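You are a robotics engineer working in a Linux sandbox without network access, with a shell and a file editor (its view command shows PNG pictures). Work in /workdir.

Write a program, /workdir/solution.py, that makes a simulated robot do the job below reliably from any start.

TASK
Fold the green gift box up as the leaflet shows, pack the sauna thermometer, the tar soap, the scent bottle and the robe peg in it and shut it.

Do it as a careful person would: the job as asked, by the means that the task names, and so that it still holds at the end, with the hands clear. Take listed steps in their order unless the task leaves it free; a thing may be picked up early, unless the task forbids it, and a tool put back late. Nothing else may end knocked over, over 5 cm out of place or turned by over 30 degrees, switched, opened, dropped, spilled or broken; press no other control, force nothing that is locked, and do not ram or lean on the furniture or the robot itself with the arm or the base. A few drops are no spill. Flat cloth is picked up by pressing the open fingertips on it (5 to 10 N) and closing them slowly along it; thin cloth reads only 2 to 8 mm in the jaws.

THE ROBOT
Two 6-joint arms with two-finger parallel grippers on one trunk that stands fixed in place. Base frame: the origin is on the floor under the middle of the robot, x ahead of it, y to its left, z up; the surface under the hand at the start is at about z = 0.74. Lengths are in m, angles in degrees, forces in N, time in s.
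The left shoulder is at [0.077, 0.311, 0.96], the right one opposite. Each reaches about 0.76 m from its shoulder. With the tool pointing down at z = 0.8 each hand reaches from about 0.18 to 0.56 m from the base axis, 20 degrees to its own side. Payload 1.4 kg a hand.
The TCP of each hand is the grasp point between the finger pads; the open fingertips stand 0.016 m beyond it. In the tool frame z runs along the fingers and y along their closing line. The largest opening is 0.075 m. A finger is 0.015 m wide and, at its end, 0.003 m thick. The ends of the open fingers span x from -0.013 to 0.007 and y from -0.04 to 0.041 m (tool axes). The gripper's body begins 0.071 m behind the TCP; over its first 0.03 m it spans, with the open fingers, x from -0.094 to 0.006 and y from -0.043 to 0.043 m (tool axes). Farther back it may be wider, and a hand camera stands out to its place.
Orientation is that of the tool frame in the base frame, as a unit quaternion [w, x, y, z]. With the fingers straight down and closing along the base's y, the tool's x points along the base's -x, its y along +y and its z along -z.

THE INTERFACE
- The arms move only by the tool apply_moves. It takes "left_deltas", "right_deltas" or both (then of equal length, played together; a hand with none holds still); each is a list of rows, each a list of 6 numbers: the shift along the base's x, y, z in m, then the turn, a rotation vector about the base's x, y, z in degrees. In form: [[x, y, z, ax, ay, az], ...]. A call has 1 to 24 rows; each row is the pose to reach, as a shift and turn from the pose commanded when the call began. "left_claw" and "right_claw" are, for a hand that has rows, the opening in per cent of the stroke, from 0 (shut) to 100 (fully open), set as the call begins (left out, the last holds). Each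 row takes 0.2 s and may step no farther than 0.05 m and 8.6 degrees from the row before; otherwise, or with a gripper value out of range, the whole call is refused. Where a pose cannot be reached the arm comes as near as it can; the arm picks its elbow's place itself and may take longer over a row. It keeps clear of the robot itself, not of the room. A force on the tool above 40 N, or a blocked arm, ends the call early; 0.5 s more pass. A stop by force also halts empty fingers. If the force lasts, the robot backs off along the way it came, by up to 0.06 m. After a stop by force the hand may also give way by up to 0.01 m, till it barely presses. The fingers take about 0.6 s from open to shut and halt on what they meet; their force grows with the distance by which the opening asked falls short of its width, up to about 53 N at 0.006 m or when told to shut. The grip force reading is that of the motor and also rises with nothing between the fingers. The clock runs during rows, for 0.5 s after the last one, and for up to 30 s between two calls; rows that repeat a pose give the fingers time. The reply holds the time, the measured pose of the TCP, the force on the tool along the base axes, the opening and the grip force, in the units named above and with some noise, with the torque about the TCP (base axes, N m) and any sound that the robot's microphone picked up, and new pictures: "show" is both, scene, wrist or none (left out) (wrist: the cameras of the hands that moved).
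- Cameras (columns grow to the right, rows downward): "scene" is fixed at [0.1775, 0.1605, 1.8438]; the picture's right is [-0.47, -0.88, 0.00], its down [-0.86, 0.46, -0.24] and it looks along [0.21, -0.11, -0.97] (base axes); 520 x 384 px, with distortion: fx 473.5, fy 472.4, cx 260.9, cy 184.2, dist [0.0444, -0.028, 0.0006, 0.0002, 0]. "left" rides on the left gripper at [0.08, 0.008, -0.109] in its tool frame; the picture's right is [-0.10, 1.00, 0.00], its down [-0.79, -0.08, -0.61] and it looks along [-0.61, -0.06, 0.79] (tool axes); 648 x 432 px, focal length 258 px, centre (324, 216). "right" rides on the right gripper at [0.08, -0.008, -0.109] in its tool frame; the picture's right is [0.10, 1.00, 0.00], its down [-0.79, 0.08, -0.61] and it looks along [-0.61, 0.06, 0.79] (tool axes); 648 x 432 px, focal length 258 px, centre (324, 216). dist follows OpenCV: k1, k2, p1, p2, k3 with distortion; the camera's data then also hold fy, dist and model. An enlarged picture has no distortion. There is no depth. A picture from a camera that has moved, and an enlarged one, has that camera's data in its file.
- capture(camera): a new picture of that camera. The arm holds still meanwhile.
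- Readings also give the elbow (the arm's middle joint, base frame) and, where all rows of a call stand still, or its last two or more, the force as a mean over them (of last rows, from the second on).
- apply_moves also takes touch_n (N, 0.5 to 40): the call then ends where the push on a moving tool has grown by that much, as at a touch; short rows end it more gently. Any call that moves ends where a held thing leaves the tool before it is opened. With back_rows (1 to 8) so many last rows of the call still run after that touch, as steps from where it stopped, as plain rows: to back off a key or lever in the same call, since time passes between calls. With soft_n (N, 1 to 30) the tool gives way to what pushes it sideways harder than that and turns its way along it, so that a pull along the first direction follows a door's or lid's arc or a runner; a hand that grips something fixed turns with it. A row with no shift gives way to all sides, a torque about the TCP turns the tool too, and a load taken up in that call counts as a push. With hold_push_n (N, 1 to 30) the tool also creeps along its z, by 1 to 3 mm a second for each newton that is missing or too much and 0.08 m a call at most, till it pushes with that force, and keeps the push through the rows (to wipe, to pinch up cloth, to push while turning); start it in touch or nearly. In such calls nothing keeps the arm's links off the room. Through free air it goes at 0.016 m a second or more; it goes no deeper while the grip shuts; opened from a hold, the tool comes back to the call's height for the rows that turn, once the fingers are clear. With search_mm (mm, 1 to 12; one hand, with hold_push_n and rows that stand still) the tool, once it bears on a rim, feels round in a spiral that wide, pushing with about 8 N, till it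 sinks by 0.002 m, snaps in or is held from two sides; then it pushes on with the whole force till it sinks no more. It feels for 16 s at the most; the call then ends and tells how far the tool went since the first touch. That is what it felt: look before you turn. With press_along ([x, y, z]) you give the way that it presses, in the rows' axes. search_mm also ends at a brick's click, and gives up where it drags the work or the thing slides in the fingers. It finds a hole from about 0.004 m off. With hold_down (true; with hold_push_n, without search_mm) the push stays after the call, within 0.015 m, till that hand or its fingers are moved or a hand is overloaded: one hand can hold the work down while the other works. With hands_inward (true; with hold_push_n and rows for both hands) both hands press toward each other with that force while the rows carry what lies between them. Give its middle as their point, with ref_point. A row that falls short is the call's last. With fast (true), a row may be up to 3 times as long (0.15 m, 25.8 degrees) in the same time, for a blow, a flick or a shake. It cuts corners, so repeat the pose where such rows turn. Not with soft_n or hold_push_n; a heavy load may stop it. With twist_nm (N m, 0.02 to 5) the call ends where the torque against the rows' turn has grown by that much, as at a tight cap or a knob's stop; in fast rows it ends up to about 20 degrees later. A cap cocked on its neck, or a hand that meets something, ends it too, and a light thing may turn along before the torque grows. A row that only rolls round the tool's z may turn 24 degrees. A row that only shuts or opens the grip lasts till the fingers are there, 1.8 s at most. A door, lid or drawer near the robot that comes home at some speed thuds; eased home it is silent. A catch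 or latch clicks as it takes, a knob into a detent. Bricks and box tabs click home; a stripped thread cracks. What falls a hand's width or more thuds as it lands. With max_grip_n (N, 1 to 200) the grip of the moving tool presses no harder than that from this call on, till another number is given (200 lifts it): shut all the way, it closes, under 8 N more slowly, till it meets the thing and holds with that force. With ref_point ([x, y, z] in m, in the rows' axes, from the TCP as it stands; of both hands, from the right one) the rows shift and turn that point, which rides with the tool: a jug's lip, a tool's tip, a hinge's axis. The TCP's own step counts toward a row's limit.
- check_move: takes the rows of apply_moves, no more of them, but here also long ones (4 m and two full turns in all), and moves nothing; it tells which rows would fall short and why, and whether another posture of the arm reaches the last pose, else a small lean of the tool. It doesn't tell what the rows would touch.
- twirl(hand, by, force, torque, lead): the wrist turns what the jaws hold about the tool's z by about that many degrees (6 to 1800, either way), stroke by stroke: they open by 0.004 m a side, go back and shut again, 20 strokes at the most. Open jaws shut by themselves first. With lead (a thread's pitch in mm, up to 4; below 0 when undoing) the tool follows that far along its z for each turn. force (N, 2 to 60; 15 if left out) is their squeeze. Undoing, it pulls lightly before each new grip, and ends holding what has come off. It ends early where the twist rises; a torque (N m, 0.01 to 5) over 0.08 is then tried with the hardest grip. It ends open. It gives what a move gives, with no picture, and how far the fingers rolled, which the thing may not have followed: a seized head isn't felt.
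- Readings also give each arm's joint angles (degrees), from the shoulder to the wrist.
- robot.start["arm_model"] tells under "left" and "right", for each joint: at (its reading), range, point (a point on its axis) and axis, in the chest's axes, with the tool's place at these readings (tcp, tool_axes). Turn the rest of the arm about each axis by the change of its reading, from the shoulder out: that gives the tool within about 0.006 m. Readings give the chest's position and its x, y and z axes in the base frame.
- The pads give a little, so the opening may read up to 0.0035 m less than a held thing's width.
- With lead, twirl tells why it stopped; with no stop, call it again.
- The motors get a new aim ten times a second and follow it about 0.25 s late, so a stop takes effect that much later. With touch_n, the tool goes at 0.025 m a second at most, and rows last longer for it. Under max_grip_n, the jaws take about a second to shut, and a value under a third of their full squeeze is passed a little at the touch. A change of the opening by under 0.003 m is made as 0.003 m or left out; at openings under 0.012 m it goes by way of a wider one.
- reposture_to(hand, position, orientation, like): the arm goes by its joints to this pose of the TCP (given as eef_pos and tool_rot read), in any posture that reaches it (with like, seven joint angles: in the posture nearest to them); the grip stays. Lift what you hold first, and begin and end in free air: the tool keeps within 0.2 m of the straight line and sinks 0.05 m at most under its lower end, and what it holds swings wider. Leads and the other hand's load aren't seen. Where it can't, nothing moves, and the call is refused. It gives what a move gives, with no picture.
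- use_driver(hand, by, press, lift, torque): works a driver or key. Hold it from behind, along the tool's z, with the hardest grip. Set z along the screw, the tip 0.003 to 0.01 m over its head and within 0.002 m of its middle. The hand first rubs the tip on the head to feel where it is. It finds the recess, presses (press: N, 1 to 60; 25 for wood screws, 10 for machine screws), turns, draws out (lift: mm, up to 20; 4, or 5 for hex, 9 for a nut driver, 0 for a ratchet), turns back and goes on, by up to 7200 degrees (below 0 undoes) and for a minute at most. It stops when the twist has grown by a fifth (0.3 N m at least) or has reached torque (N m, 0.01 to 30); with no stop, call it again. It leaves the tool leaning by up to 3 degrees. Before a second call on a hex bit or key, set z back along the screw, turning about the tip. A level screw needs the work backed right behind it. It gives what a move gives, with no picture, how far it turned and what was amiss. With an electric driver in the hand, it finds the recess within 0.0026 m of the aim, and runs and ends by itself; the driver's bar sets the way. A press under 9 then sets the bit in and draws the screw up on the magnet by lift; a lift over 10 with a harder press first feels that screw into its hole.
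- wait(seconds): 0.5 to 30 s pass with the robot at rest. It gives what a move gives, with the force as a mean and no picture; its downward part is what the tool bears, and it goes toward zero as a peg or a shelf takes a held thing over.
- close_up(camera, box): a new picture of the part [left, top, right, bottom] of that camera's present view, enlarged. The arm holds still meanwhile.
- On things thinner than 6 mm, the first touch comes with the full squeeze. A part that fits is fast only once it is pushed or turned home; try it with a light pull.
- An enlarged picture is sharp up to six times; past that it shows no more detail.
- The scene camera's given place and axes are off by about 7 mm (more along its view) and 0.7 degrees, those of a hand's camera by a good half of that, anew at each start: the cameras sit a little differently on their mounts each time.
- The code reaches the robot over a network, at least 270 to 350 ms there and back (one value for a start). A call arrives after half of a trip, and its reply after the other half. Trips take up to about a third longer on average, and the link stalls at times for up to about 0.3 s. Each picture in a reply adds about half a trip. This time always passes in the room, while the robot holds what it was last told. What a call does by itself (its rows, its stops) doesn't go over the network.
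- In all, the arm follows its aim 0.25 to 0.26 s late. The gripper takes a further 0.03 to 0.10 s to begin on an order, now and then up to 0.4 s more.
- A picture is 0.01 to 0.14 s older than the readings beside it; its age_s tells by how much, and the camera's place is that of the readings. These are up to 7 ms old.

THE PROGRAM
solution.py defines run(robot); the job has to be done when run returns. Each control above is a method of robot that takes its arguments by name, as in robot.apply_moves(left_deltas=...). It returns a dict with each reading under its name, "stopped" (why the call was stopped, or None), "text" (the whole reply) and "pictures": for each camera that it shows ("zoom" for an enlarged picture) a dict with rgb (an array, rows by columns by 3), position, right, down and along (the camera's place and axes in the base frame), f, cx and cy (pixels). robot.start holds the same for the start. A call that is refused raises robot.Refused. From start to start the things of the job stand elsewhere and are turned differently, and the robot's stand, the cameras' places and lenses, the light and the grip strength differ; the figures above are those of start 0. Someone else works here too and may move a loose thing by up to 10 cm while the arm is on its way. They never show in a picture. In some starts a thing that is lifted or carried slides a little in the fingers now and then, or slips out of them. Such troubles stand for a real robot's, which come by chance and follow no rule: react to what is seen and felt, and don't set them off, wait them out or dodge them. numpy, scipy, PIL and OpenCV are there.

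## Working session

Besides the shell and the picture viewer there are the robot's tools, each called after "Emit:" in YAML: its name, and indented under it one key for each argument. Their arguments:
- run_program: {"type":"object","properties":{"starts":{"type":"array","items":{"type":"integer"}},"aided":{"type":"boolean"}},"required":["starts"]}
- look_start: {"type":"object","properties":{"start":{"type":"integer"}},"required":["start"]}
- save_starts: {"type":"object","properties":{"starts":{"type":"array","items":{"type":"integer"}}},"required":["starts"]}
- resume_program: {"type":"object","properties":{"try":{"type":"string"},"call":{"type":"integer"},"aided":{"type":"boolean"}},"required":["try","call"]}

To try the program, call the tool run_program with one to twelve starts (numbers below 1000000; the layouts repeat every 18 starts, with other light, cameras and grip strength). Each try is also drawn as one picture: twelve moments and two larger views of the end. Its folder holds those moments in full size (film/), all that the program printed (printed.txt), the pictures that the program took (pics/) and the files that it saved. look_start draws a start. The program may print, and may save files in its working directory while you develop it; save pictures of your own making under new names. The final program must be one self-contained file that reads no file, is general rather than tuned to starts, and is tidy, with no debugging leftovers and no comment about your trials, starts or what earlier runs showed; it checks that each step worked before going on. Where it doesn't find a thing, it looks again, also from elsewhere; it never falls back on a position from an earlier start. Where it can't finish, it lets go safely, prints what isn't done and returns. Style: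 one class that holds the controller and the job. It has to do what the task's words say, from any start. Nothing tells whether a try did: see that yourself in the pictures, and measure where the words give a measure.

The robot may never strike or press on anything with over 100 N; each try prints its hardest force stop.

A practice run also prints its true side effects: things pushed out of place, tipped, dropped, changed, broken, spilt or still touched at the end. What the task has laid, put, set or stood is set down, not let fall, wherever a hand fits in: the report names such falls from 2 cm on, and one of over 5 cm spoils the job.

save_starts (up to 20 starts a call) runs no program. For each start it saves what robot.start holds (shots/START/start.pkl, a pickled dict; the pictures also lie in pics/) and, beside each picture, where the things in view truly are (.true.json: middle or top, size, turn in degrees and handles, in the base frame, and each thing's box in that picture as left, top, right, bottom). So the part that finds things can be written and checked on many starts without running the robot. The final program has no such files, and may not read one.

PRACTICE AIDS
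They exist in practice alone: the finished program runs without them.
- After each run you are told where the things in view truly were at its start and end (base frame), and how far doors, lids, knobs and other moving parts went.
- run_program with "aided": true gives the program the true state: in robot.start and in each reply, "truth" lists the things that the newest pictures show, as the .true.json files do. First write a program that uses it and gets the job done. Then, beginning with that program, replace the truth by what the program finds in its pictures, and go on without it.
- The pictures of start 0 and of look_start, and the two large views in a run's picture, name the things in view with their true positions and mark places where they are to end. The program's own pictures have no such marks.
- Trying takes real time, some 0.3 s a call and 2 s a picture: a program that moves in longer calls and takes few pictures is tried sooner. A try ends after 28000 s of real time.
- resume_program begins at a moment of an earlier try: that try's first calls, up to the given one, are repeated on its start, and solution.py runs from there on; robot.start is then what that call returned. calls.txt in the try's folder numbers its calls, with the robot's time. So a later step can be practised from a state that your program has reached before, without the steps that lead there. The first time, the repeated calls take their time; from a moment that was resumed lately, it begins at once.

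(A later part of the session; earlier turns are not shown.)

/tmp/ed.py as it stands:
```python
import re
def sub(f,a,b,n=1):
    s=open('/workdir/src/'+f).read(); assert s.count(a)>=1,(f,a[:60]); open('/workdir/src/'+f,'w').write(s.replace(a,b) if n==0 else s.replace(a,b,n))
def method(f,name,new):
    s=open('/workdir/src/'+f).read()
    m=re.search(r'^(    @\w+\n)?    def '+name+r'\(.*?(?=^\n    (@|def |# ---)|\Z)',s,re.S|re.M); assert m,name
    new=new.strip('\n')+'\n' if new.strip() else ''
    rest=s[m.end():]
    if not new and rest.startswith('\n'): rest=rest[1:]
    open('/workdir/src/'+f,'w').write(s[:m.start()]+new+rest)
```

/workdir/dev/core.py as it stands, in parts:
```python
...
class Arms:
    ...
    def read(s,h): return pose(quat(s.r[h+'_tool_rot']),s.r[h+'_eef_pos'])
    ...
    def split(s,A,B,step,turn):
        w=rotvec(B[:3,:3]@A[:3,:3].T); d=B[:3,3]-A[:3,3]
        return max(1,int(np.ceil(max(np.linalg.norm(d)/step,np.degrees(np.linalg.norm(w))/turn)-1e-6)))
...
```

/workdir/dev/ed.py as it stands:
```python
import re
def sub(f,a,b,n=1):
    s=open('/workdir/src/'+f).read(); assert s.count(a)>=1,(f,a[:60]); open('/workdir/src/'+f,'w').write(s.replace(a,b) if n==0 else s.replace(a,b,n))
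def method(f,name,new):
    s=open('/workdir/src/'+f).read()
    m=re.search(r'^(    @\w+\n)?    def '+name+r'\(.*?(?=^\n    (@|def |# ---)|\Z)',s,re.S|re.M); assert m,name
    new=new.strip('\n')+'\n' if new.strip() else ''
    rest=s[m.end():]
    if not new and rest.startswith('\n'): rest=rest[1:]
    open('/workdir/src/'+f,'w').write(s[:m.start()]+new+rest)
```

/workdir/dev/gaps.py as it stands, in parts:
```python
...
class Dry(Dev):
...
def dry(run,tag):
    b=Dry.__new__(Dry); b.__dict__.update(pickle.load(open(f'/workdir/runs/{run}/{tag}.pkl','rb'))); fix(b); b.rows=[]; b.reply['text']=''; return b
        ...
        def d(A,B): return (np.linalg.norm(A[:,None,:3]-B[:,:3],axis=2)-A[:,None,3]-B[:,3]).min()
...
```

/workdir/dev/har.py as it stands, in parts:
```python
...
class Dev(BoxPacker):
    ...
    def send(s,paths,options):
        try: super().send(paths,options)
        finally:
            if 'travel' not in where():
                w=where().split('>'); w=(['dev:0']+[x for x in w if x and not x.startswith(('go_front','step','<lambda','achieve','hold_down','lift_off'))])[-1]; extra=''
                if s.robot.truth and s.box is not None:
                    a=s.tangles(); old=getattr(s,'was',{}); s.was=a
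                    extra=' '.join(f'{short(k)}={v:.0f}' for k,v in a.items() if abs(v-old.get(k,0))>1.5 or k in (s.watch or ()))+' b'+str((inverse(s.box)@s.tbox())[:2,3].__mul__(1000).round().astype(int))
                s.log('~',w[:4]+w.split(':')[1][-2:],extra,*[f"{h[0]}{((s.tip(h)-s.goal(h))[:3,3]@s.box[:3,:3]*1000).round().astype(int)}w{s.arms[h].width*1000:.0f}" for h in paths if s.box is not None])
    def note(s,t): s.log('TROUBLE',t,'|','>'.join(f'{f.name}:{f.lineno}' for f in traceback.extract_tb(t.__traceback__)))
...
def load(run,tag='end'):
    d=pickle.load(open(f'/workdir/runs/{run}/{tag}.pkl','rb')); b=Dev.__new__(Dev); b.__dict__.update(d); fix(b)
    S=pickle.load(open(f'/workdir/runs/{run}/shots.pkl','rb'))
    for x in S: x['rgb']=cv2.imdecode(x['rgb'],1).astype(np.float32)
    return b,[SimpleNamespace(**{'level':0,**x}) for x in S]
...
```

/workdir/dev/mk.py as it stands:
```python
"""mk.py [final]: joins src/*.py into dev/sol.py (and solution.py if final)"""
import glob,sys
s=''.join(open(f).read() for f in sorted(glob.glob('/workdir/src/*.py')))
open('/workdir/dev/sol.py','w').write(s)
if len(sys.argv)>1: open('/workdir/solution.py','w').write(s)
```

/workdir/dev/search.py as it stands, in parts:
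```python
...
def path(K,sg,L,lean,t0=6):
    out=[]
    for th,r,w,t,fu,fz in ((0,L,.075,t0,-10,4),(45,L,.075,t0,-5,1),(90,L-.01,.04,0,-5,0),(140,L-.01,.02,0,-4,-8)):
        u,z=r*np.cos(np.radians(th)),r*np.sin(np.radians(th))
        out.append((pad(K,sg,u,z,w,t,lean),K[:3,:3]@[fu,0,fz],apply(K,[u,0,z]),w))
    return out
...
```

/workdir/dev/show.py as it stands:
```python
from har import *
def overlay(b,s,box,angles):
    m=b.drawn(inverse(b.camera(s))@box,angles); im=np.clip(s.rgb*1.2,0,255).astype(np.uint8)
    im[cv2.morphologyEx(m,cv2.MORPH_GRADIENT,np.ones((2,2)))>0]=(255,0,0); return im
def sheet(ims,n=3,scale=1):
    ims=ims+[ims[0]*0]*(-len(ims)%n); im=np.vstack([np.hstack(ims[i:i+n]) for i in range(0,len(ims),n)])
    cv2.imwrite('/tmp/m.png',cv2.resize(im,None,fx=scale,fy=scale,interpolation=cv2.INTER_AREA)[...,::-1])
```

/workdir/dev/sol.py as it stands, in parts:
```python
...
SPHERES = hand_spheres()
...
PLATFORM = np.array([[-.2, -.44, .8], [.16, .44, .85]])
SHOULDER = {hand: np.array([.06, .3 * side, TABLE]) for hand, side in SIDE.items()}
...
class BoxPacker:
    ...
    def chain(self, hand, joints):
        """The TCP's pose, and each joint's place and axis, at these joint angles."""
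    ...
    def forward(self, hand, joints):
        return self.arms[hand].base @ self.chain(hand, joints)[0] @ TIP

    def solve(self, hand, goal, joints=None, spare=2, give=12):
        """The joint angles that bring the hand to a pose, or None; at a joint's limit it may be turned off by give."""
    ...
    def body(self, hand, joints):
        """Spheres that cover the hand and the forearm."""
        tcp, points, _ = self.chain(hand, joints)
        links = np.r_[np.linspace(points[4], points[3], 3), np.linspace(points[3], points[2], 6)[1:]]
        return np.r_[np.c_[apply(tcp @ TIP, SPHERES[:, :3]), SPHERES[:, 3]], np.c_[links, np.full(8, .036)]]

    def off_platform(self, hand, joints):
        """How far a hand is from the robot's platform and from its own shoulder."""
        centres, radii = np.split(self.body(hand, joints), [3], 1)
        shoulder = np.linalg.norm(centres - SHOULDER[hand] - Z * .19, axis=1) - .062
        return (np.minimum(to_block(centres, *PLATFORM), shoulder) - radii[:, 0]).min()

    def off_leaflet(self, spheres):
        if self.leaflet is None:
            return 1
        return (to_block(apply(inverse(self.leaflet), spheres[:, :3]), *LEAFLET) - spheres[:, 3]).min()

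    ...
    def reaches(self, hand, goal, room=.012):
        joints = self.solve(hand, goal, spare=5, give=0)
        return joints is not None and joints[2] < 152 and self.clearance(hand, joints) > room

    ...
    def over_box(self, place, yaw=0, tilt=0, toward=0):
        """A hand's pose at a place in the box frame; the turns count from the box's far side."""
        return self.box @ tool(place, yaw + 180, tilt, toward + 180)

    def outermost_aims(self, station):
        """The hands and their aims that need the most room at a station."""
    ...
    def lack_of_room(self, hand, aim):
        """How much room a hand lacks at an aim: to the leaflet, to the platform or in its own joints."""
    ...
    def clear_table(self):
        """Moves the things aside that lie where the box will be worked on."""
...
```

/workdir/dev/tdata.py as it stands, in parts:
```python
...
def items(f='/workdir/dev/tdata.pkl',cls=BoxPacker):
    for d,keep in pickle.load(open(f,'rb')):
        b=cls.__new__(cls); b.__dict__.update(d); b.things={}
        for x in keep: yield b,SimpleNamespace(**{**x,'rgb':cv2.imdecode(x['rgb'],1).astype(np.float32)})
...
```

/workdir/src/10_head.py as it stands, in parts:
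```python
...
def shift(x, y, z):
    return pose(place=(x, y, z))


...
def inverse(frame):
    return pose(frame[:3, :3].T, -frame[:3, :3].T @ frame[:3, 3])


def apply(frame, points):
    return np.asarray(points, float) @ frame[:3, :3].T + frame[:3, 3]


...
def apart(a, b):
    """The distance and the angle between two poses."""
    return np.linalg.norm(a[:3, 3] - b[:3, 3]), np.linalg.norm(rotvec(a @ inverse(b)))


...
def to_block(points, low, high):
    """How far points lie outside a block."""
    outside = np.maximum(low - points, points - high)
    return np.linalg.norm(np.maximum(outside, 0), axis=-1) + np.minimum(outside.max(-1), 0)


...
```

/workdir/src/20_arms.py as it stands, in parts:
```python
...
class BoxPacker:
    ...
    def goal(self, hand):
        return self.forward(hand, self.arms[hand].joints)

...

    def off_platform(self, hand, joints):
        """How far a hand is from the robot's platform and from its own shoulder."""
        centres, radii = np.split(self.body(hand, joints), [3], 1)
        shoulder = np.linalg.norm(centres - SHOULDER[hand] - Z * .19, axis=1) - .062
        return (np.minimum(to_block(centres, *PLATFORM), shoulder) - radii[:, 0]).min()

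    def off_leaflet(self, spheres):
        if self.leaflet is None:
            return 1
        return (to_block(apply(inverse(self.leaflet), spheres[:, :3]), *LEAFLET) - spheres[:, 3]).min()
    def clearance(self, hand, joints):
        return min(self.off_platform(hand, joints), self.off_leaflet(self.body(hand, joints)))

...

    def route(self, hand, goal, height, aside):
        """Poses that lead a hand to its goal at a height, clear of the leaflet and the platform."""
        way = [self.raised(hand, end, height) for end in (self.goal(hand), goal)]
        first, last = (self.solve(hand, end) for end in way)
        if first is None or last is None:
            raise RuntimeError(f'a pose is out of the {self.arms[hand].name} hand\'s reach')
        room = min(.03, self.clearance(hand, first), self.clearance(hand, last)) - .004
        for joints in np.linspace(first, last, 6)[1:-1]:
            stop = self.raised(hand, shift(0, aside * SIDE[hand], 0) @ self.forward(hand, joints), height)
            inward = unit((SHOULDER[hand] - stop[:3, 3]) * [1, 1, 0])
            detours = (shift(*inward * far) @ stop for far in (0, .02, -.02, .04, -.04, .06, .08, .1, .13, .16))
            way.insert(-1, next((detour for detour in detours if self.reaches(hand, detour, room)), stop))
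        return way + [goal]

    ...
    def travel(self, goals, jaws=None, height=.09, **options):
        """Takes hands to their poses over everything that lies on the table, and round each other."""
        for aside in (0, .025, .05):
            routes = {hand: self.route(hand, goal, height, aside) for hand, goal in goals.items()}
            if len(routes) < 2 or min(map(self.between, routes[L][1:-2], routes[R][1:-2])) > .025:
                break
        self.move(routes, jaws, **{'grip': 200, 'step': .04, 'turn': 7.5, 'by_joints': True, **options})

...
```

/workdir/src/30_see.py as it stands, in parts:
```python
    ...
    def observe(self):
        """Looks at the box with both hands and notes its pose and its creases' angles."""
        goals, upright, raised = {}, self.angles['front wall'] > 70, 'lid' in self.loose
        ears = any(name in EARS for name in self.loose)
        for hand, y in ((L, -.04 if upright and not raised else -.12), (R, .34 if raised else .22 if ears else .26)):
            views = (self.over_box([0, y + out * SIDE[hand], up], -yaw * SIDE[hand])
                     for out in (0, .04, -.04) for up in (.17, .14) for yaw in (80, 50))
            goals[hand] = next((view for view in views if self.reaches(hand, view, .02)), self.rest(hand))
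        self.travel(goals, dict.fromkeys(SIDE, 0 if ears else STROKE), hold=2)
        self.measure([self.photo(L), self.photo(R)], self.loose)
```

Emit:
resume_program:
  try: "115_start197"
  call: 64
  aided: true

```text
start 197: the program ran to its end; ended at 258 s after 53 calls; force stops 0; side effects: none; picture: runs/116_start197/film.png
truly, at the start (base frame, m): green gift box middle [0.257, 0.26, 0.741], turned -121.0 degrees; sauna thermometer middle [0.057, 0.525, 0.752], turned 85.0 degrees; green gift box inside top [0.258, 0.259, 0.743], turned -121.0 degrees; tar soap middle [0.196, 0.553, 0.752], turned -100.0 degrees; scent bottle middle [0.358, -0.057, 0.752], turned 43.0 degrees; robe peg middle [0.501, -0.034, 0.755], turned 138.0 degrees; green gift box left side middle [0.321, 0.368, 0.741], turned to 0.0 degrees (shut 90.0, open 0.0); green gift box right back ear middle [0.283, 0.099, 0.741], turned to 0.0 degrees (shut 90.0, open 0.0); leaflet middle [0.483, 0.5, 0.873], turned -47.0 degrees; green gift box left back ear middle [0.411, 0.314, 0.741], turned to 0.0 degrees (shut 90.0, open 0.0); green gift box right lid wing middle [0.378, 0.054, 0.741], turned to 0.0 degrees (shut 90.0, open 0.0); green gift box right side middle [0.193, 0.152, 0.741], turned to 0.0 degrees (shut 90.0, open 0.0); green gift box left front ear middle [0.229, 0.423, 0.741], turned to -0.0 degrees (shut 90.0, open 0.0); green gift box back wall middle [0.348, 0.206, 0.741], turned to -0.0 degrees (shut 90.0, open 0.0); green gift box left lid wing middle [0.496, 0.252, 0.741], turned to 0.0 degrees (shut 90.0, open 0.0); green gift box front wall middle [0.166, 0.314, 0.741], turned to -0.0 degrees (shut 90.0, open 0.0)
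truly, at the end (base frame, m): green gift box middle [0.257, 0.26, 0.741], turned -121.0 degrees; sauna thermometer middle [0.057, 0.525, 0.752], turned 85.0 degrees; tar soap middle [0.196, 0.553, 0.752], turned -100.0 degrees; scent bottle middle [0.103, 0.673, 0.752], turned 83.0 degrees; robe peg middle [0.242, 0.673, 0.755], turned -129.0 degrees; green gift box left side middle [0.321, 0.368, 0.741], turned to 0.0 degrees (shut 90.0, open 0.0); green gift box left front ear middle [0.229, 0.423, 0.741], turned to -0.0 degrees (shut 90.0, open 0.0); leaflet middle [0.49, 0.511, 0.873], turned -51.0 degrees; green gift box left back ear middle [0.411, 0.314, 0.741], turned to 0.0 degrees (shut 90.0, open 0.0); green gift box inner wall middle [0.119, 0.342, 0.741], turned to -0.0 degrees (shut 90.0, open 0.0); green gift box back wall middle [0.348, 0.206, 0.741], turned to -0.0 degrees (shut 90.0, open 0.0); green gift box left lid wing middle [0.496, 0.252, 0.741], turned to 0.0 degrees (shut 90.0, open 0.0); green gift box lid middle [0.434, 0.155, 0.741], turned to 0.0 degrees (shut 90.0, open 0.0); green gift box right back ear middle [0.283, 0.099, 0.741], turned to 0.0 degrees (shut 90.0, open 0.0); green gift box right lid wing middle [0.378, 0.054, 0.741], turned to 0.0 degrees (shut 90.0, open 0.0); green gift box lid flap middle [0.517, 0.105, 0.741], turned to 0.0 degrees (shut 90.0, open 0.0)
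truly, parts that move: green gift box left side turns from 90 (shut) to 0 (open) degrees: 0 at the start, 0 to 0 on the way, 0 at the end; green gift box right back ear turns from 90 (shut) to 0 (open) degrees: 0 at the start, 0 to 0 on the way, 0 at the end; green gift box left back ear turns from 90 (shut) to 0 (open) degrees: 0 at the start, 0 to 0 on the way, 0 at the end; green gift box right lid wing turns from 90 (shut) to 0 (open) degrees: 0 at the start, 0 to 0 on the way, 0 at the end; green gift box right side turns from 90 (shut) to 0 (open) degrees: 0 at the start, 0 to 0 on the way, 0 at the end; green gift box left front ear turns from 90 (shut) to 0 (open) degrees: -0 at the start, -0 to -0 on the way, -0 at the end; green gift box back wall turns from 90 (shut) to 0 (open) degrees: -0 at the start, -0 to -0 on the way, -0 at the end; green gift box left lid wing turns from 90 (shut) to 0 (open) degrees: 0 at the start, 0 to 0 on the way, 0 at the end
sol.Unfinished: the arms are hindered
```

```bash
cd /workdir && tools/sm; N=60 tools/lg | cut -c1-150
```

```text
== 116_start197 s1@93 end@117 
[94 225s] TROUBLE a hand fell short of its pose | observe:1021>travel:640>send:599
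[102 236s] TROUBLE a hand fell short of its pose | observe:1021>travel:640>send:599
[110 248s] TROUBLE a hand fell short of its pose | observe:1021>travel:640>send:599
sol.Unfinished: the arms are hindered
== 116_start197
[66 157s] thing be peg 1 0.86 err -3,0,-139 at 0.51,-0.03 tilt 0
[72 174s] slip 0.56 [0. 0. 0.]
[78 183s] thing be peg 1 0.87 err -2,-4,128 at 0.24,0.68 tilt 0
[81 192s] thing bottle 1 0.86 err 0,-3,-0 at 0.37,-0.05 tilt 0
[87 210s] slip 0.88 [-1.2  0.2  0. ]
[93 219s] thing bottle 1 0.87 err 5,4,-0 at 0.10,0.68 tilt 0
[94 225s] TEXT ["left hand row 14 (row 14: the arm would meet the robot's body; short by 0.027 m and 6.0 degrees)"] rows 17 <genexpr>:1789>observe:102
[94 225s] TROUBLE a hand fell short of its pose | attempt:1781>observe:1021>travel:640>send:599
[102 236s] TEXT ["left hand row 6 (row 6: the arm would meet the robot's body; short by 0.023 m and 1.0 degrees)"] rows 9 <genexpr>:1789>observe:1021>
[102 236s] TROUBLE a hand fell short of its pose | attempt:1781>observe:1021>travel:640>send:599
[110 248s] TEXT ["left hand row 6 (row 6: the arm would meet the robot's body; short by 0.022 m and 1.0 degrees)"] rows 9 <genexpr>:1789>observe:1021>
[110 248s] TROUBLE a hand fell short of its pose | attempt:1781>observe:1021>travel:640>send:599
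sol.Unfinished: the arms are hindered
s1@93 end@117 
```

```bash
cd /workdir && cat dev/gaps.py | head -50; cat > /tmp/c.py <<'E'
from show import *
b,S=load('116_start197','s1')
for y in (-.12,):
  for out in (0,.04,-.04):
    for up in (.17,.14):
      for yaw in (80,50):
        v=b.over_box([0,y+out,up],-yaw); j=b.solve(L,v)
        print(out,up,yaw,v[:3,3].round(3),b.reaches(L,v,.02),None if j is None else (j.round(),round(b.off_platform(L,j),3)))
j=b.solve(L,b.over_box([0,-.12,.17],-80),spare=-5); print(b.chain(L,j)[1])
E
tools/py /tmp/c.py; grep -n "leaflet" runs/116_start197/log.txt | head; tools/wl 116_start197 64 94
```

```text
import sys; sys.path.insert(0,'/workdir/dev')
from har import *
def cmdq(b,h,q,w):
    t,sag=b.loads(h,q,w); return q-b.arms[h].offset+t*(MOTOR_GIVE+GEAR_GIVE)-sag
def gap(b,ql,qr):
    A,B=b.body(L,ql),b.body(R,qr)
    d=np.linalg.norm(A[:,None,:3]-B[:,:3],axis=2)-A[:,None,3]-B[:,3]; i,j=np.unravel_index(d.argmin(),d.shape); return d.min(),i,j
class Dry(Dev):
    """runs actions without the robot, noting the least gaps"""
    def log(s,*a): pass
    def send(s,paths,options):
        for pts in zip(*paths.values()):
            for h,(q,w) in zip(paths,pts): s.arms[h].joints=q; s.arms[h].wrench=w
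            real={h:a.joints for h,a in s.arms.items()}; cmd={h:cmdq(s,h,a.joints,a.wrench) for h,a in s.arms.items()}
            s.rows.append((real,cmd,where()))
        for h,a in s.arms.items():
            if a.name+'_claw' in options: a.width=max(s.held,options[a.name+'_claw']/100*STROKE)
    def tip(s,h): return s.goal(h)
    def wait(s,t): pass
    def check_box(s,*h): pass
    def look_at(s,*a): pass
    def anchor(s,h): pass
    def note(s,t): print('  TROUBLE',t,'>'.join(f'{f.name}:{f.lineno}' for f in traceback.extract_tb(t.__traceback__)))
    def approach(s,*a,**k): BoxPacker.approach(s,*a,**k)
    def carry(s,name,hand,*a):
        s.held=THINGS[name].width; BoxPacker.carry(s,name,hand,*a); s.held=0
    held=0
    def trace(s,t): pass
    def measure(s,*p): pass
    def photo(s,*h): pass
    def slip(s,*a): return np.zeros(3)
    def report(s,by=lambda w:w.split('>')[0]):
        o={}
        for real,cmd,w in s.rows:
            v=[gap(s,real[L],real[R])[0],gap(s,cmd[L],cmd[R])[0],*(s.clearance(h,real[h]) for h in (L,R)),*(s.clearance(h,cmd[h]) for h in (L,R))]
            o[by(w)]=np.minimum(o.get(by(w),9),v)
        return o
def dry(run,tag):
    b=Dry.__new__(Dry); b.__dict__.update(pickle.load(open(f'/workdir/runs/{run}/{tag}.pkl','rb'))); fix(b); b.rows=[]; b.reply['text']=''; return b
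def box_points(angles,skip=()):
    F=panel_frames(angles); P=[]
    for n,(k,p) in enumerate(PANELS.items()):
        if k in skip: continue
        q=apply(F[k],RIM[RIM_PANEL==n]+Z*CARD/2); P.append(q[q[:,2]>.008])
    return np.vstack(P)
def shut_spheres(width):
    S=SPHERES.copy(); n=np.sum(S[:,2]>-.07); S[:n,1]-=np.sign(S[:n,1])*(.075-width)/2; return S
def box_gap(b,T,P,width=0):
    S=shut_spheres(width); c=apply(inverse(b.box)@T,S[:,:3])
    return (np.linalg.norm(c[:,None]-P,axis=2)-S[:,3:]).min() if len(P) else 1
0 0.17 80 [0.157 0.323 0.91 ] False (([ -3., -30., 139.,  71.,  90., -23.]), (0.016))
0 0.17 50 [0.157 0.323 0.91 ] True (([-12., -29., 139.,  70.,  90.,  -2.]), (0.026))
0 0.14 80 [0.157 0.323 0.88 ] False (([ -3., -29., 146.,  63.,  90., -23.]), (0.005))
0 0.14 50 [0.157 0.323 0.88 ] False (([-12., -28., 145.,  63.,  90.,  -2.]), (-0.004))
0.04 0.17 80 [0.192 0.303 0.91 ] True (([  4., -21., 134.,  67.,  90., -16.]), (0.036))
0.04 0.17 50 [0.192 0.303 0.91 ] True (([ -3., -21., 134.,  67.,  90.,   7.]), (0.034))
0.04 0.14 80 [0.192 0.303 0.88 ] False (([  4., -20., 140.,  59.,  90., -16.]), (0.01))
0.04 0.14 50 [0.192 0.303 0.88 ] False (([ -3., -19., 140.,  59.,  90.,   7.]), (0.007))
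-0.04 0.17 80 [0.123 0.343 0.91 ] False (([-15., -39., 143.,  76.,  90., -35.]), (-0.02))
-0.04 0.17 50 [0.123 0.343 0.91 ] False (([-25., -36., 142.,  74.,  90., -16.]), (0.001))
-0.04 0.14 80 [0.123 0.343 0.88 ] False (([-15., -38., 149.,  69.,  90., -35.]), (-0.022))
-0.04 0.14 50 [0.123 0.343 0.88 ] False (([-25., -35., 148.,  67.,  90., -16.]), (-0.001))
[[ 0.0598  0.3     0.9191]
 [ 0.0798  0.301   0.96  ]
 [-0.053   0.2939  1.1881]
 [ 0.1978  0.3073  1.1651]
 [ 0.2372  0.3095  1.0911]
 [ 0.1978  0.3074  1.0558]]
66 157s] thing be peg 1 0.86 err -3,0,-139 at 0.51,-0.03 tilt 0
67 carr88 b[0 0] l[1 0 0]w54
68 carr89 b[0 0] l[0 -3 -5]w31
69 carr94 b[0 0] l[0 0 0]w31
72 174s] slip 0.56 [0. 0. 0.]
73 set_10 b[0 0] l[1 -1 0]w31
74 set_14 b[0 0] l[5 -1 0]w31
75 set_15 b[0 0] l[3 -1 0]w40
76 set_16 b[0 0] l[2 1 1]w40
77 brin47 b[0 0] l[0 0 -1]w75
78 183s] thing be peg 1 0.87 err -2,-4,128 at 0.24,0.68 tilt 0
81 192s] thing bottle 1 0.86 err 0,-3,-0 at 0.37,-0.05 tilt 0
82 carr88 b[0 0] l[2 2 1]w58
83 carr89 b[0 0] l[2 1 -2]w32
84 carr94 b[0 0] l[0 -1 -2]w32
87 210s] slip 0.88 [-1.2 0.2 0. ]
88 set_10 b[0 0] l[1 -1 -2]w32
89 set_14 b[0 0] l[2 -2 2]w32
90 set_15 b[0 0] l[0 0 2]w41
91 set_16 b[0 0] l[2 0 0]w41
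92 brin47 b[0 0] l[1 0 0]w74
93 219s] thing bottle 1 0.87 err 5,4,-0 at 0.10,0.68 tilt 0
93 219s] MARK s1
94 225s] TEXT ["left hand out of reach, approached as far as the arm can: row 14 (row 14: the arm would meet the robot's body; short by 0.027 m and 6.0 degrees)"] rows 17
94 225s] TROUBLE a hand fell short of its pose | attempt:1781>observe:1021>travel:640>move:576>send:76>send:599
```

```bash
cd /workdir && cat > /tmp/c.py <<'E'
from gaps import *
b=dry('115_start197','s0'); b.clear_table()
for real,cmd,w in b.rows:
    c=b.off_leaflet(b.body(L,real[L]))
    if c<.025:
        S=b.body(L,real[L]); d=to_block(apply(inverse(b.leaflet),S[:,:3]),*LEAFLET)-S[:,3]; i=d.argmin()
        print(w[-40:],b.forward(L,real[L])[:3,3].round(3),round(c,3),i,len(SPHERES),apply(inverse(b.leaflet),S[i,:3]).round(3))
print(b.leaflet[:3,3],apply(b.leaflet,[0,0,.15]))
b,S=load('116_start197')
for s in S: print(s.n,s.truth['leaflet']['centre'],s.truth['leaflet']['yaw'],'leaflet' in s.fresh)
print(s.truth['leaflet'])
E
tools/py /tmp/c.py
```

```text
a>:1369>bring:1346>carry:1295>travel:640 [0.476 0.353 0.806] 0.024 1 52 [-0.026 -0.081  0.069]
a>:1369>bring:1346>carry:1295>travel:640 [0.462 0.372 0.807] 0.023 1 52 [-0.025 -0.056  0.07 ]
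a>:1369>bring:1346>carry:1295>travel:640 [0.448 0.389 0.807] 0.023 1 52 [-0.025 -0.032  0.071]
a>:1369>bring:1346>carry:1295>travel:640 [0.432 0.406 0.807] 0.024 1 52 [-0.026 -0.008  0.07 ]
a>:1369>bring:1346>carry:1295>travel:640 [0.305 0.567 0.804] 0.017 15 52 [-0.019  0.124  0.071]
a>:1369>bring:1346>carry:1295>travel:640 [0.298 0.587 0.804] 0.008 15 52 [-0.01   0.144  0.076]
a>:1369>bring:1346>carry:1295>travel:640 [0.289 0.606 0.804] 0.001 15 52 [-0.003  0.165  0.08 ]
a>:1369>bring:1346>carry:1295>travel:640 [0.279 0.625 0.804] -0.006 15 52 [0.004 0.186 0.083]
a>:1369>bring:1346>carry:1295>travel:640 [0.267 0.644 0.803] -0.008 22 52 [0.    0.207 0.136]
a>:1369>bring:1346>carry:1295>travel:640 [0.254 0.662 0.803] 0.005 26 52 [-0.008  0.225  0.153]
a>:1369>bring:1346>carry:1295>travel:640 [0.24  0.68  0.801] 0.023 24 52 [-0.019  0.239  0.129]
a>:1369>bring:1346>carry:1295>travel:640 [0.24  0.68  0.801] 0.023 24 52 [-0.019  0.239  0.129]
a>:1369>bring:1346>carry:1295>travel:640 [0.24  0.68  0.801] 0.023 24 52 [-0.019  0.239  0.129]
a>:1369>bring:1346>carry:1295>travel:640 [0.24  0.68  0.801] 0.023 24 52 [-0.019  0.239  0.129]
1369>bring:1346>carry:1297>set_down:1310 [0.24  0.68  0.793] 0.021 24 52 [-0.015  0.239  0.121]
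1369>bring:1346>carry:1297>set_down:1310 [0.24  0.68  0.784] 0.019 23 52 [-0.018  0.235  0.101]
1369>bring:1346>carry:1297>set_down:1310 [0.24  0.68  0.776] 0.016 23 52 [-0.014  0.235  0.094]
1369>bring:1346>carry:1297>set_down:1310 [0.24  0.68  0.768] 0.015 23 52 [-0.01   0.235  0.087]
1369>bring:1346>carry:1297>set_down:1310 [0.24  0.68  0.768] 0.015 23 52 [-0.01   0.235  0.087]
1369>bring:1346>carry:1297>set_down:1314 [0.24  0.68  0.764] 0.014 23 52 [-0.008  0.235  0.083]
1369>bring:1346>carry:1297>set_down:1314 [0.24 0.68 0.76] 0.014 23 52 [-0.007  0.235  0.079]
1369>bring:1346>carry:1297>set_down:1314 [0.24 0.68 0.76] 0.014 23 52 [-0.007  0.235  0.079]
1369>bring:1346>carry:1297>set_down:1315 [0.24 0.68 0.76] 0.014 23 52 [-0.007  0.235  0.079]
1369>bring:1346>carry:1297>set_down:1315 [0.24 0.68 0.76] 0.014 23 52 [-0.007  0.235  0.079]
1369>bring:1346>carry:1297>set_down:1315 [0.24 0.68 0.76] 0.014 23 52 [-0.007  0.235  0.079]
1369>bring:1346>carry:1297>set_down:1316 [0.24  0.68  0.769] 0.015 23 52 [-0.011  0.235  0.088]
1369>bring:1346>carry:1297>set_down:1316 [0.24  0.68  0.779] 0.017 23 52 [-0.016  0.235  0.097]
1369>bring:1346>carry:1297>set_down:1316 [0.24  0.68  0.789] 0.02 23 52 [-0.021  0.235  0.106]
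1369>bring:1346>carry:1297>set_down:1316 [0.24 0.68 0.8 ] 0.023 24 52 [-0.018  0.239  0.127]
1797><lambda>:1369>bring:1335>travel:640 [0.266 0.655 0.859] 0.011 15 52 [-0.009  0.219  0.139]
1797><lambda>:1369>bring:1335>travel:640 [0.289 0.628 0.858] 0.009 15 52 [-0.011  0.184  0.138]
1797><lambda>:1369>bring:1335>travel:640 [0.309 0.6   0.856] 0.013 15 52 [-0.015  0.15   0.135]
1797><lambda>:1369>bring:1335>travel:640 [0.326 0.571 0.855] 0.02 15 52 [-0.022  0.117  0.131]
a>:1369>bring:1346>carry:1295>travel:640 [0.212 0.56  0.789] 0.024 27 52 [-0.036  0.217  0.103]
[0.412 0.444 0.74 ] [0.4631 0.4925 0.8724]
66 [0.483, 0.5, 0.873] -47.0 False
72 [0.49, 0.511, 0.873] -51.0 True
78 [0.49, 0.511, 0.873] -51.0 True
81 [0.49, 0.511, 0.873] -51.0 False
87 [0.49, 0.511, 0.873] -51.0 True
93 [0.49, 0.511, 0.873] -51.0 True
{'name': 'leaflet', 'centre': [0.49, 0.511, 0.873], 'size': [0.42, 0.193, 0.265], 'yaw': -51.0, 'tilt': 0, 'foot_top_z': [0.74, 1.005]}
```

```bash
cd /workdir && python3 - <<'E'
import sys; sys.path.insert(0,'dev')
from ed import *
sub('20_arms.py','''    def route(self, hand, goal, height, aside):''','''    def route(self, hand, goal, height, aside, count):''')
sub('20_arms.py','''np.linspace(first, last, 6)[1:-1]:''','''np.linspace(first, last, count)[1:-1]:''')
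sub('20_arms.py','''        for aside in (0, .025, .05):
            routes = {hand: self.route(hand, goal, height, aside) for hand, goal in goals.items()}''','''        count = max(6, *(int(apart(self.goal(hand), goal)[0] / .05) for hand, goal in goals.items()))
        for aside in (0, .025, .05):
            routes = {hand: self.route(hand, goal, height, aside, count) for hand, goal in goals.items()}''')
method('20_arms.py','off_platform','''
    def off_platform(self, hand, joints):
        """How far a hand is from the robot's platform and from its own shoulder and upper arm."""
        centres, radii = np.split(self.body(hand, joints), [3], 1)
        shoulder = np.linalg.norm(centres - SHOULDER[hand] - Z * .19, axis=1) - .062
        upper_arm = np.linspace(*self.chain(hand, joints)[1][1:3], 10)[:7]
        gaps = np.linalg.norm(centres[:, None] - upper_arm, axis=2).min(1) - .04 + (np.arange(len(radii)) >= len(SPHERES))
        return (np.min([to_block(centres, *PLATFORM), shoulder, gaps], 0) - radii[:, 0]).min()
''')
E
python3 dev/mk.py; cat > /tmp/c.py <<'E'
from gaps import *
b=dry('115_start197','s0'); b.clear_table()
print(min(b.off_leaflet(b.body(L,real[L])) for real,cmd,w in b.rows))
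for out in (0,.04):
      for yaw in (80,50):
        v=b.over_box([0,-.12+out,.17],-yaw); j=b.solve(L,v)
        print(out,yaw,v[:3,3].round(3),b.reaches(L,v,.02),None if j is None else (j.round(),round(b.off_platform(L,j),3)))
for k,B in b.stations.items():
    b.box=B; print(k,(np.array([b.lack_of_room(*a) for a in b.outermost_aims(k)])*1000).round().clip(0))
E
tools/py /tmp/c.py; cat tools/smk; cat dev/smoke.py
```

```text
-0.052095234306881955
0 80 [0.157 0.323 0.91 ] False (([ -3., -30., 139.,  71.,  90., -23.]), (-0.008))
0 50 [0.157 0.323 0.91 ] False (([-12., -29., 139.,  70.,  90.,  -2.]), (-0.026))
0.04 80 [0.192 0.303 0.91 ] False (([  4., -21., 134.,  67.,  90., -16.]), (-0.004))
0.04 50 [0.192 0.303 0.91 ] False (([ -3., -21., 134.,  67.,  90.,   7.]), (-0.01))
far side [0. 0. 0. 0.]
near side [0. 0. 0. 0.]
far ears [0. 0. 0. 0. 0. 0. 0. 0. 0. 0. 0. 0. 0. 0.]
near ears [0. 0. 0. 0. 0. 0. 0. 0. 0. 0. 0. 0. 0. 0.]
far wing [0. 0. 0. 0.]
near wing [0. 0. 0. 0. 0. 0. 0. 0.]
lid []
#!/bin/bash
cd /workdir; printf '%s\n' "$@" | xargs -P2 -I{} sh -c 'tools/py dev/smk.py {} > /tmp/smk_{} 2>&1'; for r in "$@"; do sed 's/np.float64//g; s/[()]//g' /tmp/smk_$r | grep -v '^  File\|^    ' | uniq | cut -c1-260; donecat: dev/smoke.py: No such file or directory
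```

```bash
cd /workdir && python3 - <<'E'
import sys; sys.path.insert(0,'dev')
from ed import *
method('20_arms.py','reaches','''
    def leeway(self, hand, goal):
        """How much room a hand has at a pose, or -1 if it can't get there."""
        joints = self.solve(hand, goal, spare=5, give=0)
        return -1 if joints is None or joints[2] > 152 else self.clearance(hand, joints)

    def reaches(self, hand, goal, room=.012):
        return self.leeway(hand, goal) > room
''')
sub('20_arms.py','''            detours = (shift(*inward * far) @ stop for far in (0, .02, -.02, .04, -.04, .06, .08, .1, .13, .16))
            way.insert(-1, next((detour for detour in detours if self.reaches(hand, detour, room)), stop))
''','''            detours = [shift(*inward * far + Z * up) @ stop for up in (0, .04, .08)
                       for far in (0, .02, -.02, .04, -.04, .06, .08, .1, .13, .16)]
            free = next((detour for detour in detours if self.reaches(hand, detour, room)), None)
            way.insert(-1, max(detours, key=partial(self.leeway, hand)) if free is None else free)
''')
sub('30_see.py','for out in (0, .04, -.04) for up','for out in (0, .04, -.04, .08, .12) for up')
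E
python3 dev/mk.py; cat > /tmp/c.py <<'E'
from gaps import *
b=dry('115_start197','s0'); t=time.time(); b.clear_table(); print(time.time()-t)
print(min(b.off_leaflet(b.body(L,real[L])) for real,cmd,w in b.rows),min(b.off_platform(L,real[L]) for real,cmd,w in b.rows))
for real,cmd,w in b.rows:
    if 'carry' in w and 'travel' in w: print(*(b.forward(L,real[L])[:3,3]*100).round().astype(int),round(b.clearance(L,real[L])*1000),end='|')
E
tools/py /tmp/c.py; cat dev/smk.py; tools/smk 116_start197
```

```text
1.9457850456237793
0.008460576837909819 0.024469728953845846
51 -3 80 200|52 -1 80 201|53 1 80 201|54 4 80 201|55 6 80 199|56 8 80 179|56 10 80 158|57 12 80 138|57 15 80 118|58 17 80 99|58 19 80 79|58 21 80 58|58 23 80 37|57 25 81 24|55 27 81 22|53 29 81 24|52 30 81 27|50 32 81 27|48 34 81 29|46 35 81 33|46 37 81 28|45 38 81 23|44 40 81 19|43 41 81 24|41 42 81 30|39 43 81 37|38 45 81 36|36 47 81 37|35 48 80 39|33 50 80 37|33 52 80 34|32 54 80 26|31 56 82 27|30 57 83 30|29 58 84 35|28 59 83 31|26 59 82 29|25 60 80 24|25 62 80 16|25 64 80 8|24 66 80 14|24 68 80 23|24 68 80 23|24 68 80 23|24 68 80 23|36 -7 79 121|37 -6 79 134|38 -4 79 146|40 -3 79 157|41 -1 79 169|42 1 79 183|43 3 79 196|45 5 79 199|46 8 79 178|47 10 79 157|47 12 79 137|48 15 79 117|48 17 79 98|49 19 79 78|49 21 79 66|48 23 79 53|48 25 79 43|47 27 79 36|46 29 79 31|45 30 79 29|44 32 79 27|42 33 79 26|41 35 79 27|39 37 79 29|37 38 79 33|35 40 79 36|33 41 79 39|32 42 79 45|30 44 79 42|29 45 79 40|27 47 79 41|25 49 79 43|25 50 79 37|24 52 79 31|23 54 79 26|23 55 79 17|22 57 79 10|22 59 79 18|21 61 79 28|20 63 79 45|18 65 79 63|16 67 79 84|14 67 79 105|12 67 79 126|10 67 79 139|10 67 79 139|10 67 79 139|10 67 79 139|import sys,time; sys.path.insert(0,'/workdir/dev')
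from keys import *
for run in sys.argv[1:]: smoke(run,'s2',.008)
Traceback most recent call last:
FileNotFoundError: [Errno 2] No such file or directory: '/workdir/runs/116_start197/s2.pkl'
```

```bash
cd /workdir && grep -H "TROUBLE" runs/11*/log.txt | grep -v "lid has not\|fell short" | sed 's/runs.//; s/.log.txt//; s/attempt:[0-9]*>//; s/(the readings.*|//' | cut -c1-200; grep -B4 -A1 "limit at 40" runs/112_start194/log.txt | cut -c1-150 | head -30; grep -n "def nip" dev/sol.py; sed -n 1,3p runs/114_start211/calls.txt; grep -n -i "stop" runs/114_start211/calls.txt | head
```

```text
110_start12:[257 550s] TROUBLE stopped in row 2 (right hand): the force on the tool passed its limit at 40 N  <lambda>:65>trial:50>go:562>move:536>send:76>send:559
111_start182:[440 1050s] TROUBLE the tar soap is not in the fingers | <lambda>:1329>bring:1293>carry:1239
111_start184:[91 230s] TROUBLE stopped in row 3 (left hand): the held thing left the tool; the commanded pose is now the measured one | <lambda>:1316>bring:1293>carry:1242>go:563>move:537>send:76>send
111_start184:[177 420s] TROUBLE stopped in row 1 (right hand): the force on the tool passed its limit at 40 N  fold:1445>nip:1365>go:563>move:537>send:76>send:560
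111_start186:[67 190s] TROUBLE the robe peg is not in the fingers | <lambda>:1316>bring:1293>carry:1239
111_start186:[109 264s] TROUBLE the tar soap is seen in another place each time | <lambda>:1316>bring:1289
111_start186:[124 292s] TROUBLE the tar soap is seen in another place each time | <lambda>:1316>bring:1289
111_start186:[139 320s] TROUBLE the tar soap is seen in another place each time | <lambda>:1316>bring:1289
111_start187:[451 1066s] TROUBLE the tar soap is not in the fingers | <lambda>:1329>bring:1293>carry:1239
111_start192:[396 943s] TROUBLE a pose is out of the left hand's reach | <lambda>:1329>bring:1293>carry:1236>go:563>move:530
111_start194:[65 178s] TROUBLE the tar soap is not in the fingers | <lambda>:1316>bring:1293>carry:1239
112_start194:[124 311s] TROUBLE stopped in row 1 (right hand): the force on the tool passed its limit at 40 N  fold:1491>nip:1411>go:597>move:571>send:76>send:594
112_start194:[345 812s] TROUBLE stopped in row 2 (right hand): the force on the tool passed its limit at 40 N  fold:1491>nip:1410>go:597>move:571>send:76>send:594
[116 295s] ~ shif10  b[0 1] l[-1 -1 0]w28
[119 299s] seen 0.389,0.045,173 e-1,-1,-0.2 
[122 309s] ~ nip:09  b[1 1] r[1 2 3]w74
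[123 310s] ~ nip:10  b[2 1] r[4 2 3]w72
[124 311s] TEXT ['stopped in row 1 (right hand): the force on the tool passed its limit at 40 N (the readings are from after the stop); the commanded 
[124 311s] ~ nip:11  b[3 1] r[0 0 0]w68
[124 311s] TROUBLE stopped in row 1 (right hand): the force on the tool passed its limit at 40 N (the readings are from after the stop); the commanded
[125 312s] ~ let_50  b[2 1] l[0 0 0]w20
--
[337 796s] ~ shif09  b[0 0] l[3 -1 -1]w28
[338 797s] ~ shif10  b[0 0] l[1 -2 1]w28
[341 802s] seen 0.389,0.230,174 e2,0,0.1 
[344 811s] ~ nip:09  b[-2 0] r[1 2 3]w66
[345 812s] TEXT ['stopped in row 2 (right hand): the force on the tool passed its limit at 40 N (the readings are from after the stop); the commanded 
[345 812s] ~ nip:10  b[-1 0] r[0 0 0]w62
[345 812s] TROUBLE stopped in row 2 (right hand): the force on the tool passed its limit at 40 N (the readings are from after the stop); the commanded
[346 814s] ~ let_50  b[-1 0] l[0 1 0]w75
1415:    def nip(self, name, hand, *where, inset=.018, press=22, roll=-26):
1 3.5 s apply_moves
2 3.9 s capture
3 4.5 s capture
```

```bash
cd /workdir && python3 - <<'E'
s=open('dev/har.py').read()
s=s.replace("""w{s.arms[h].width*1000:.0f}" for h in paths""","""w{s.arms[h].width*1000:.0f}F{np.linalg.norm(s.reply[s.arms[h].name+'_contact_force']):.0f}" for h in paths""")
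open('dev/har.py','w').write(s)
E
```

```text
(no output)
```

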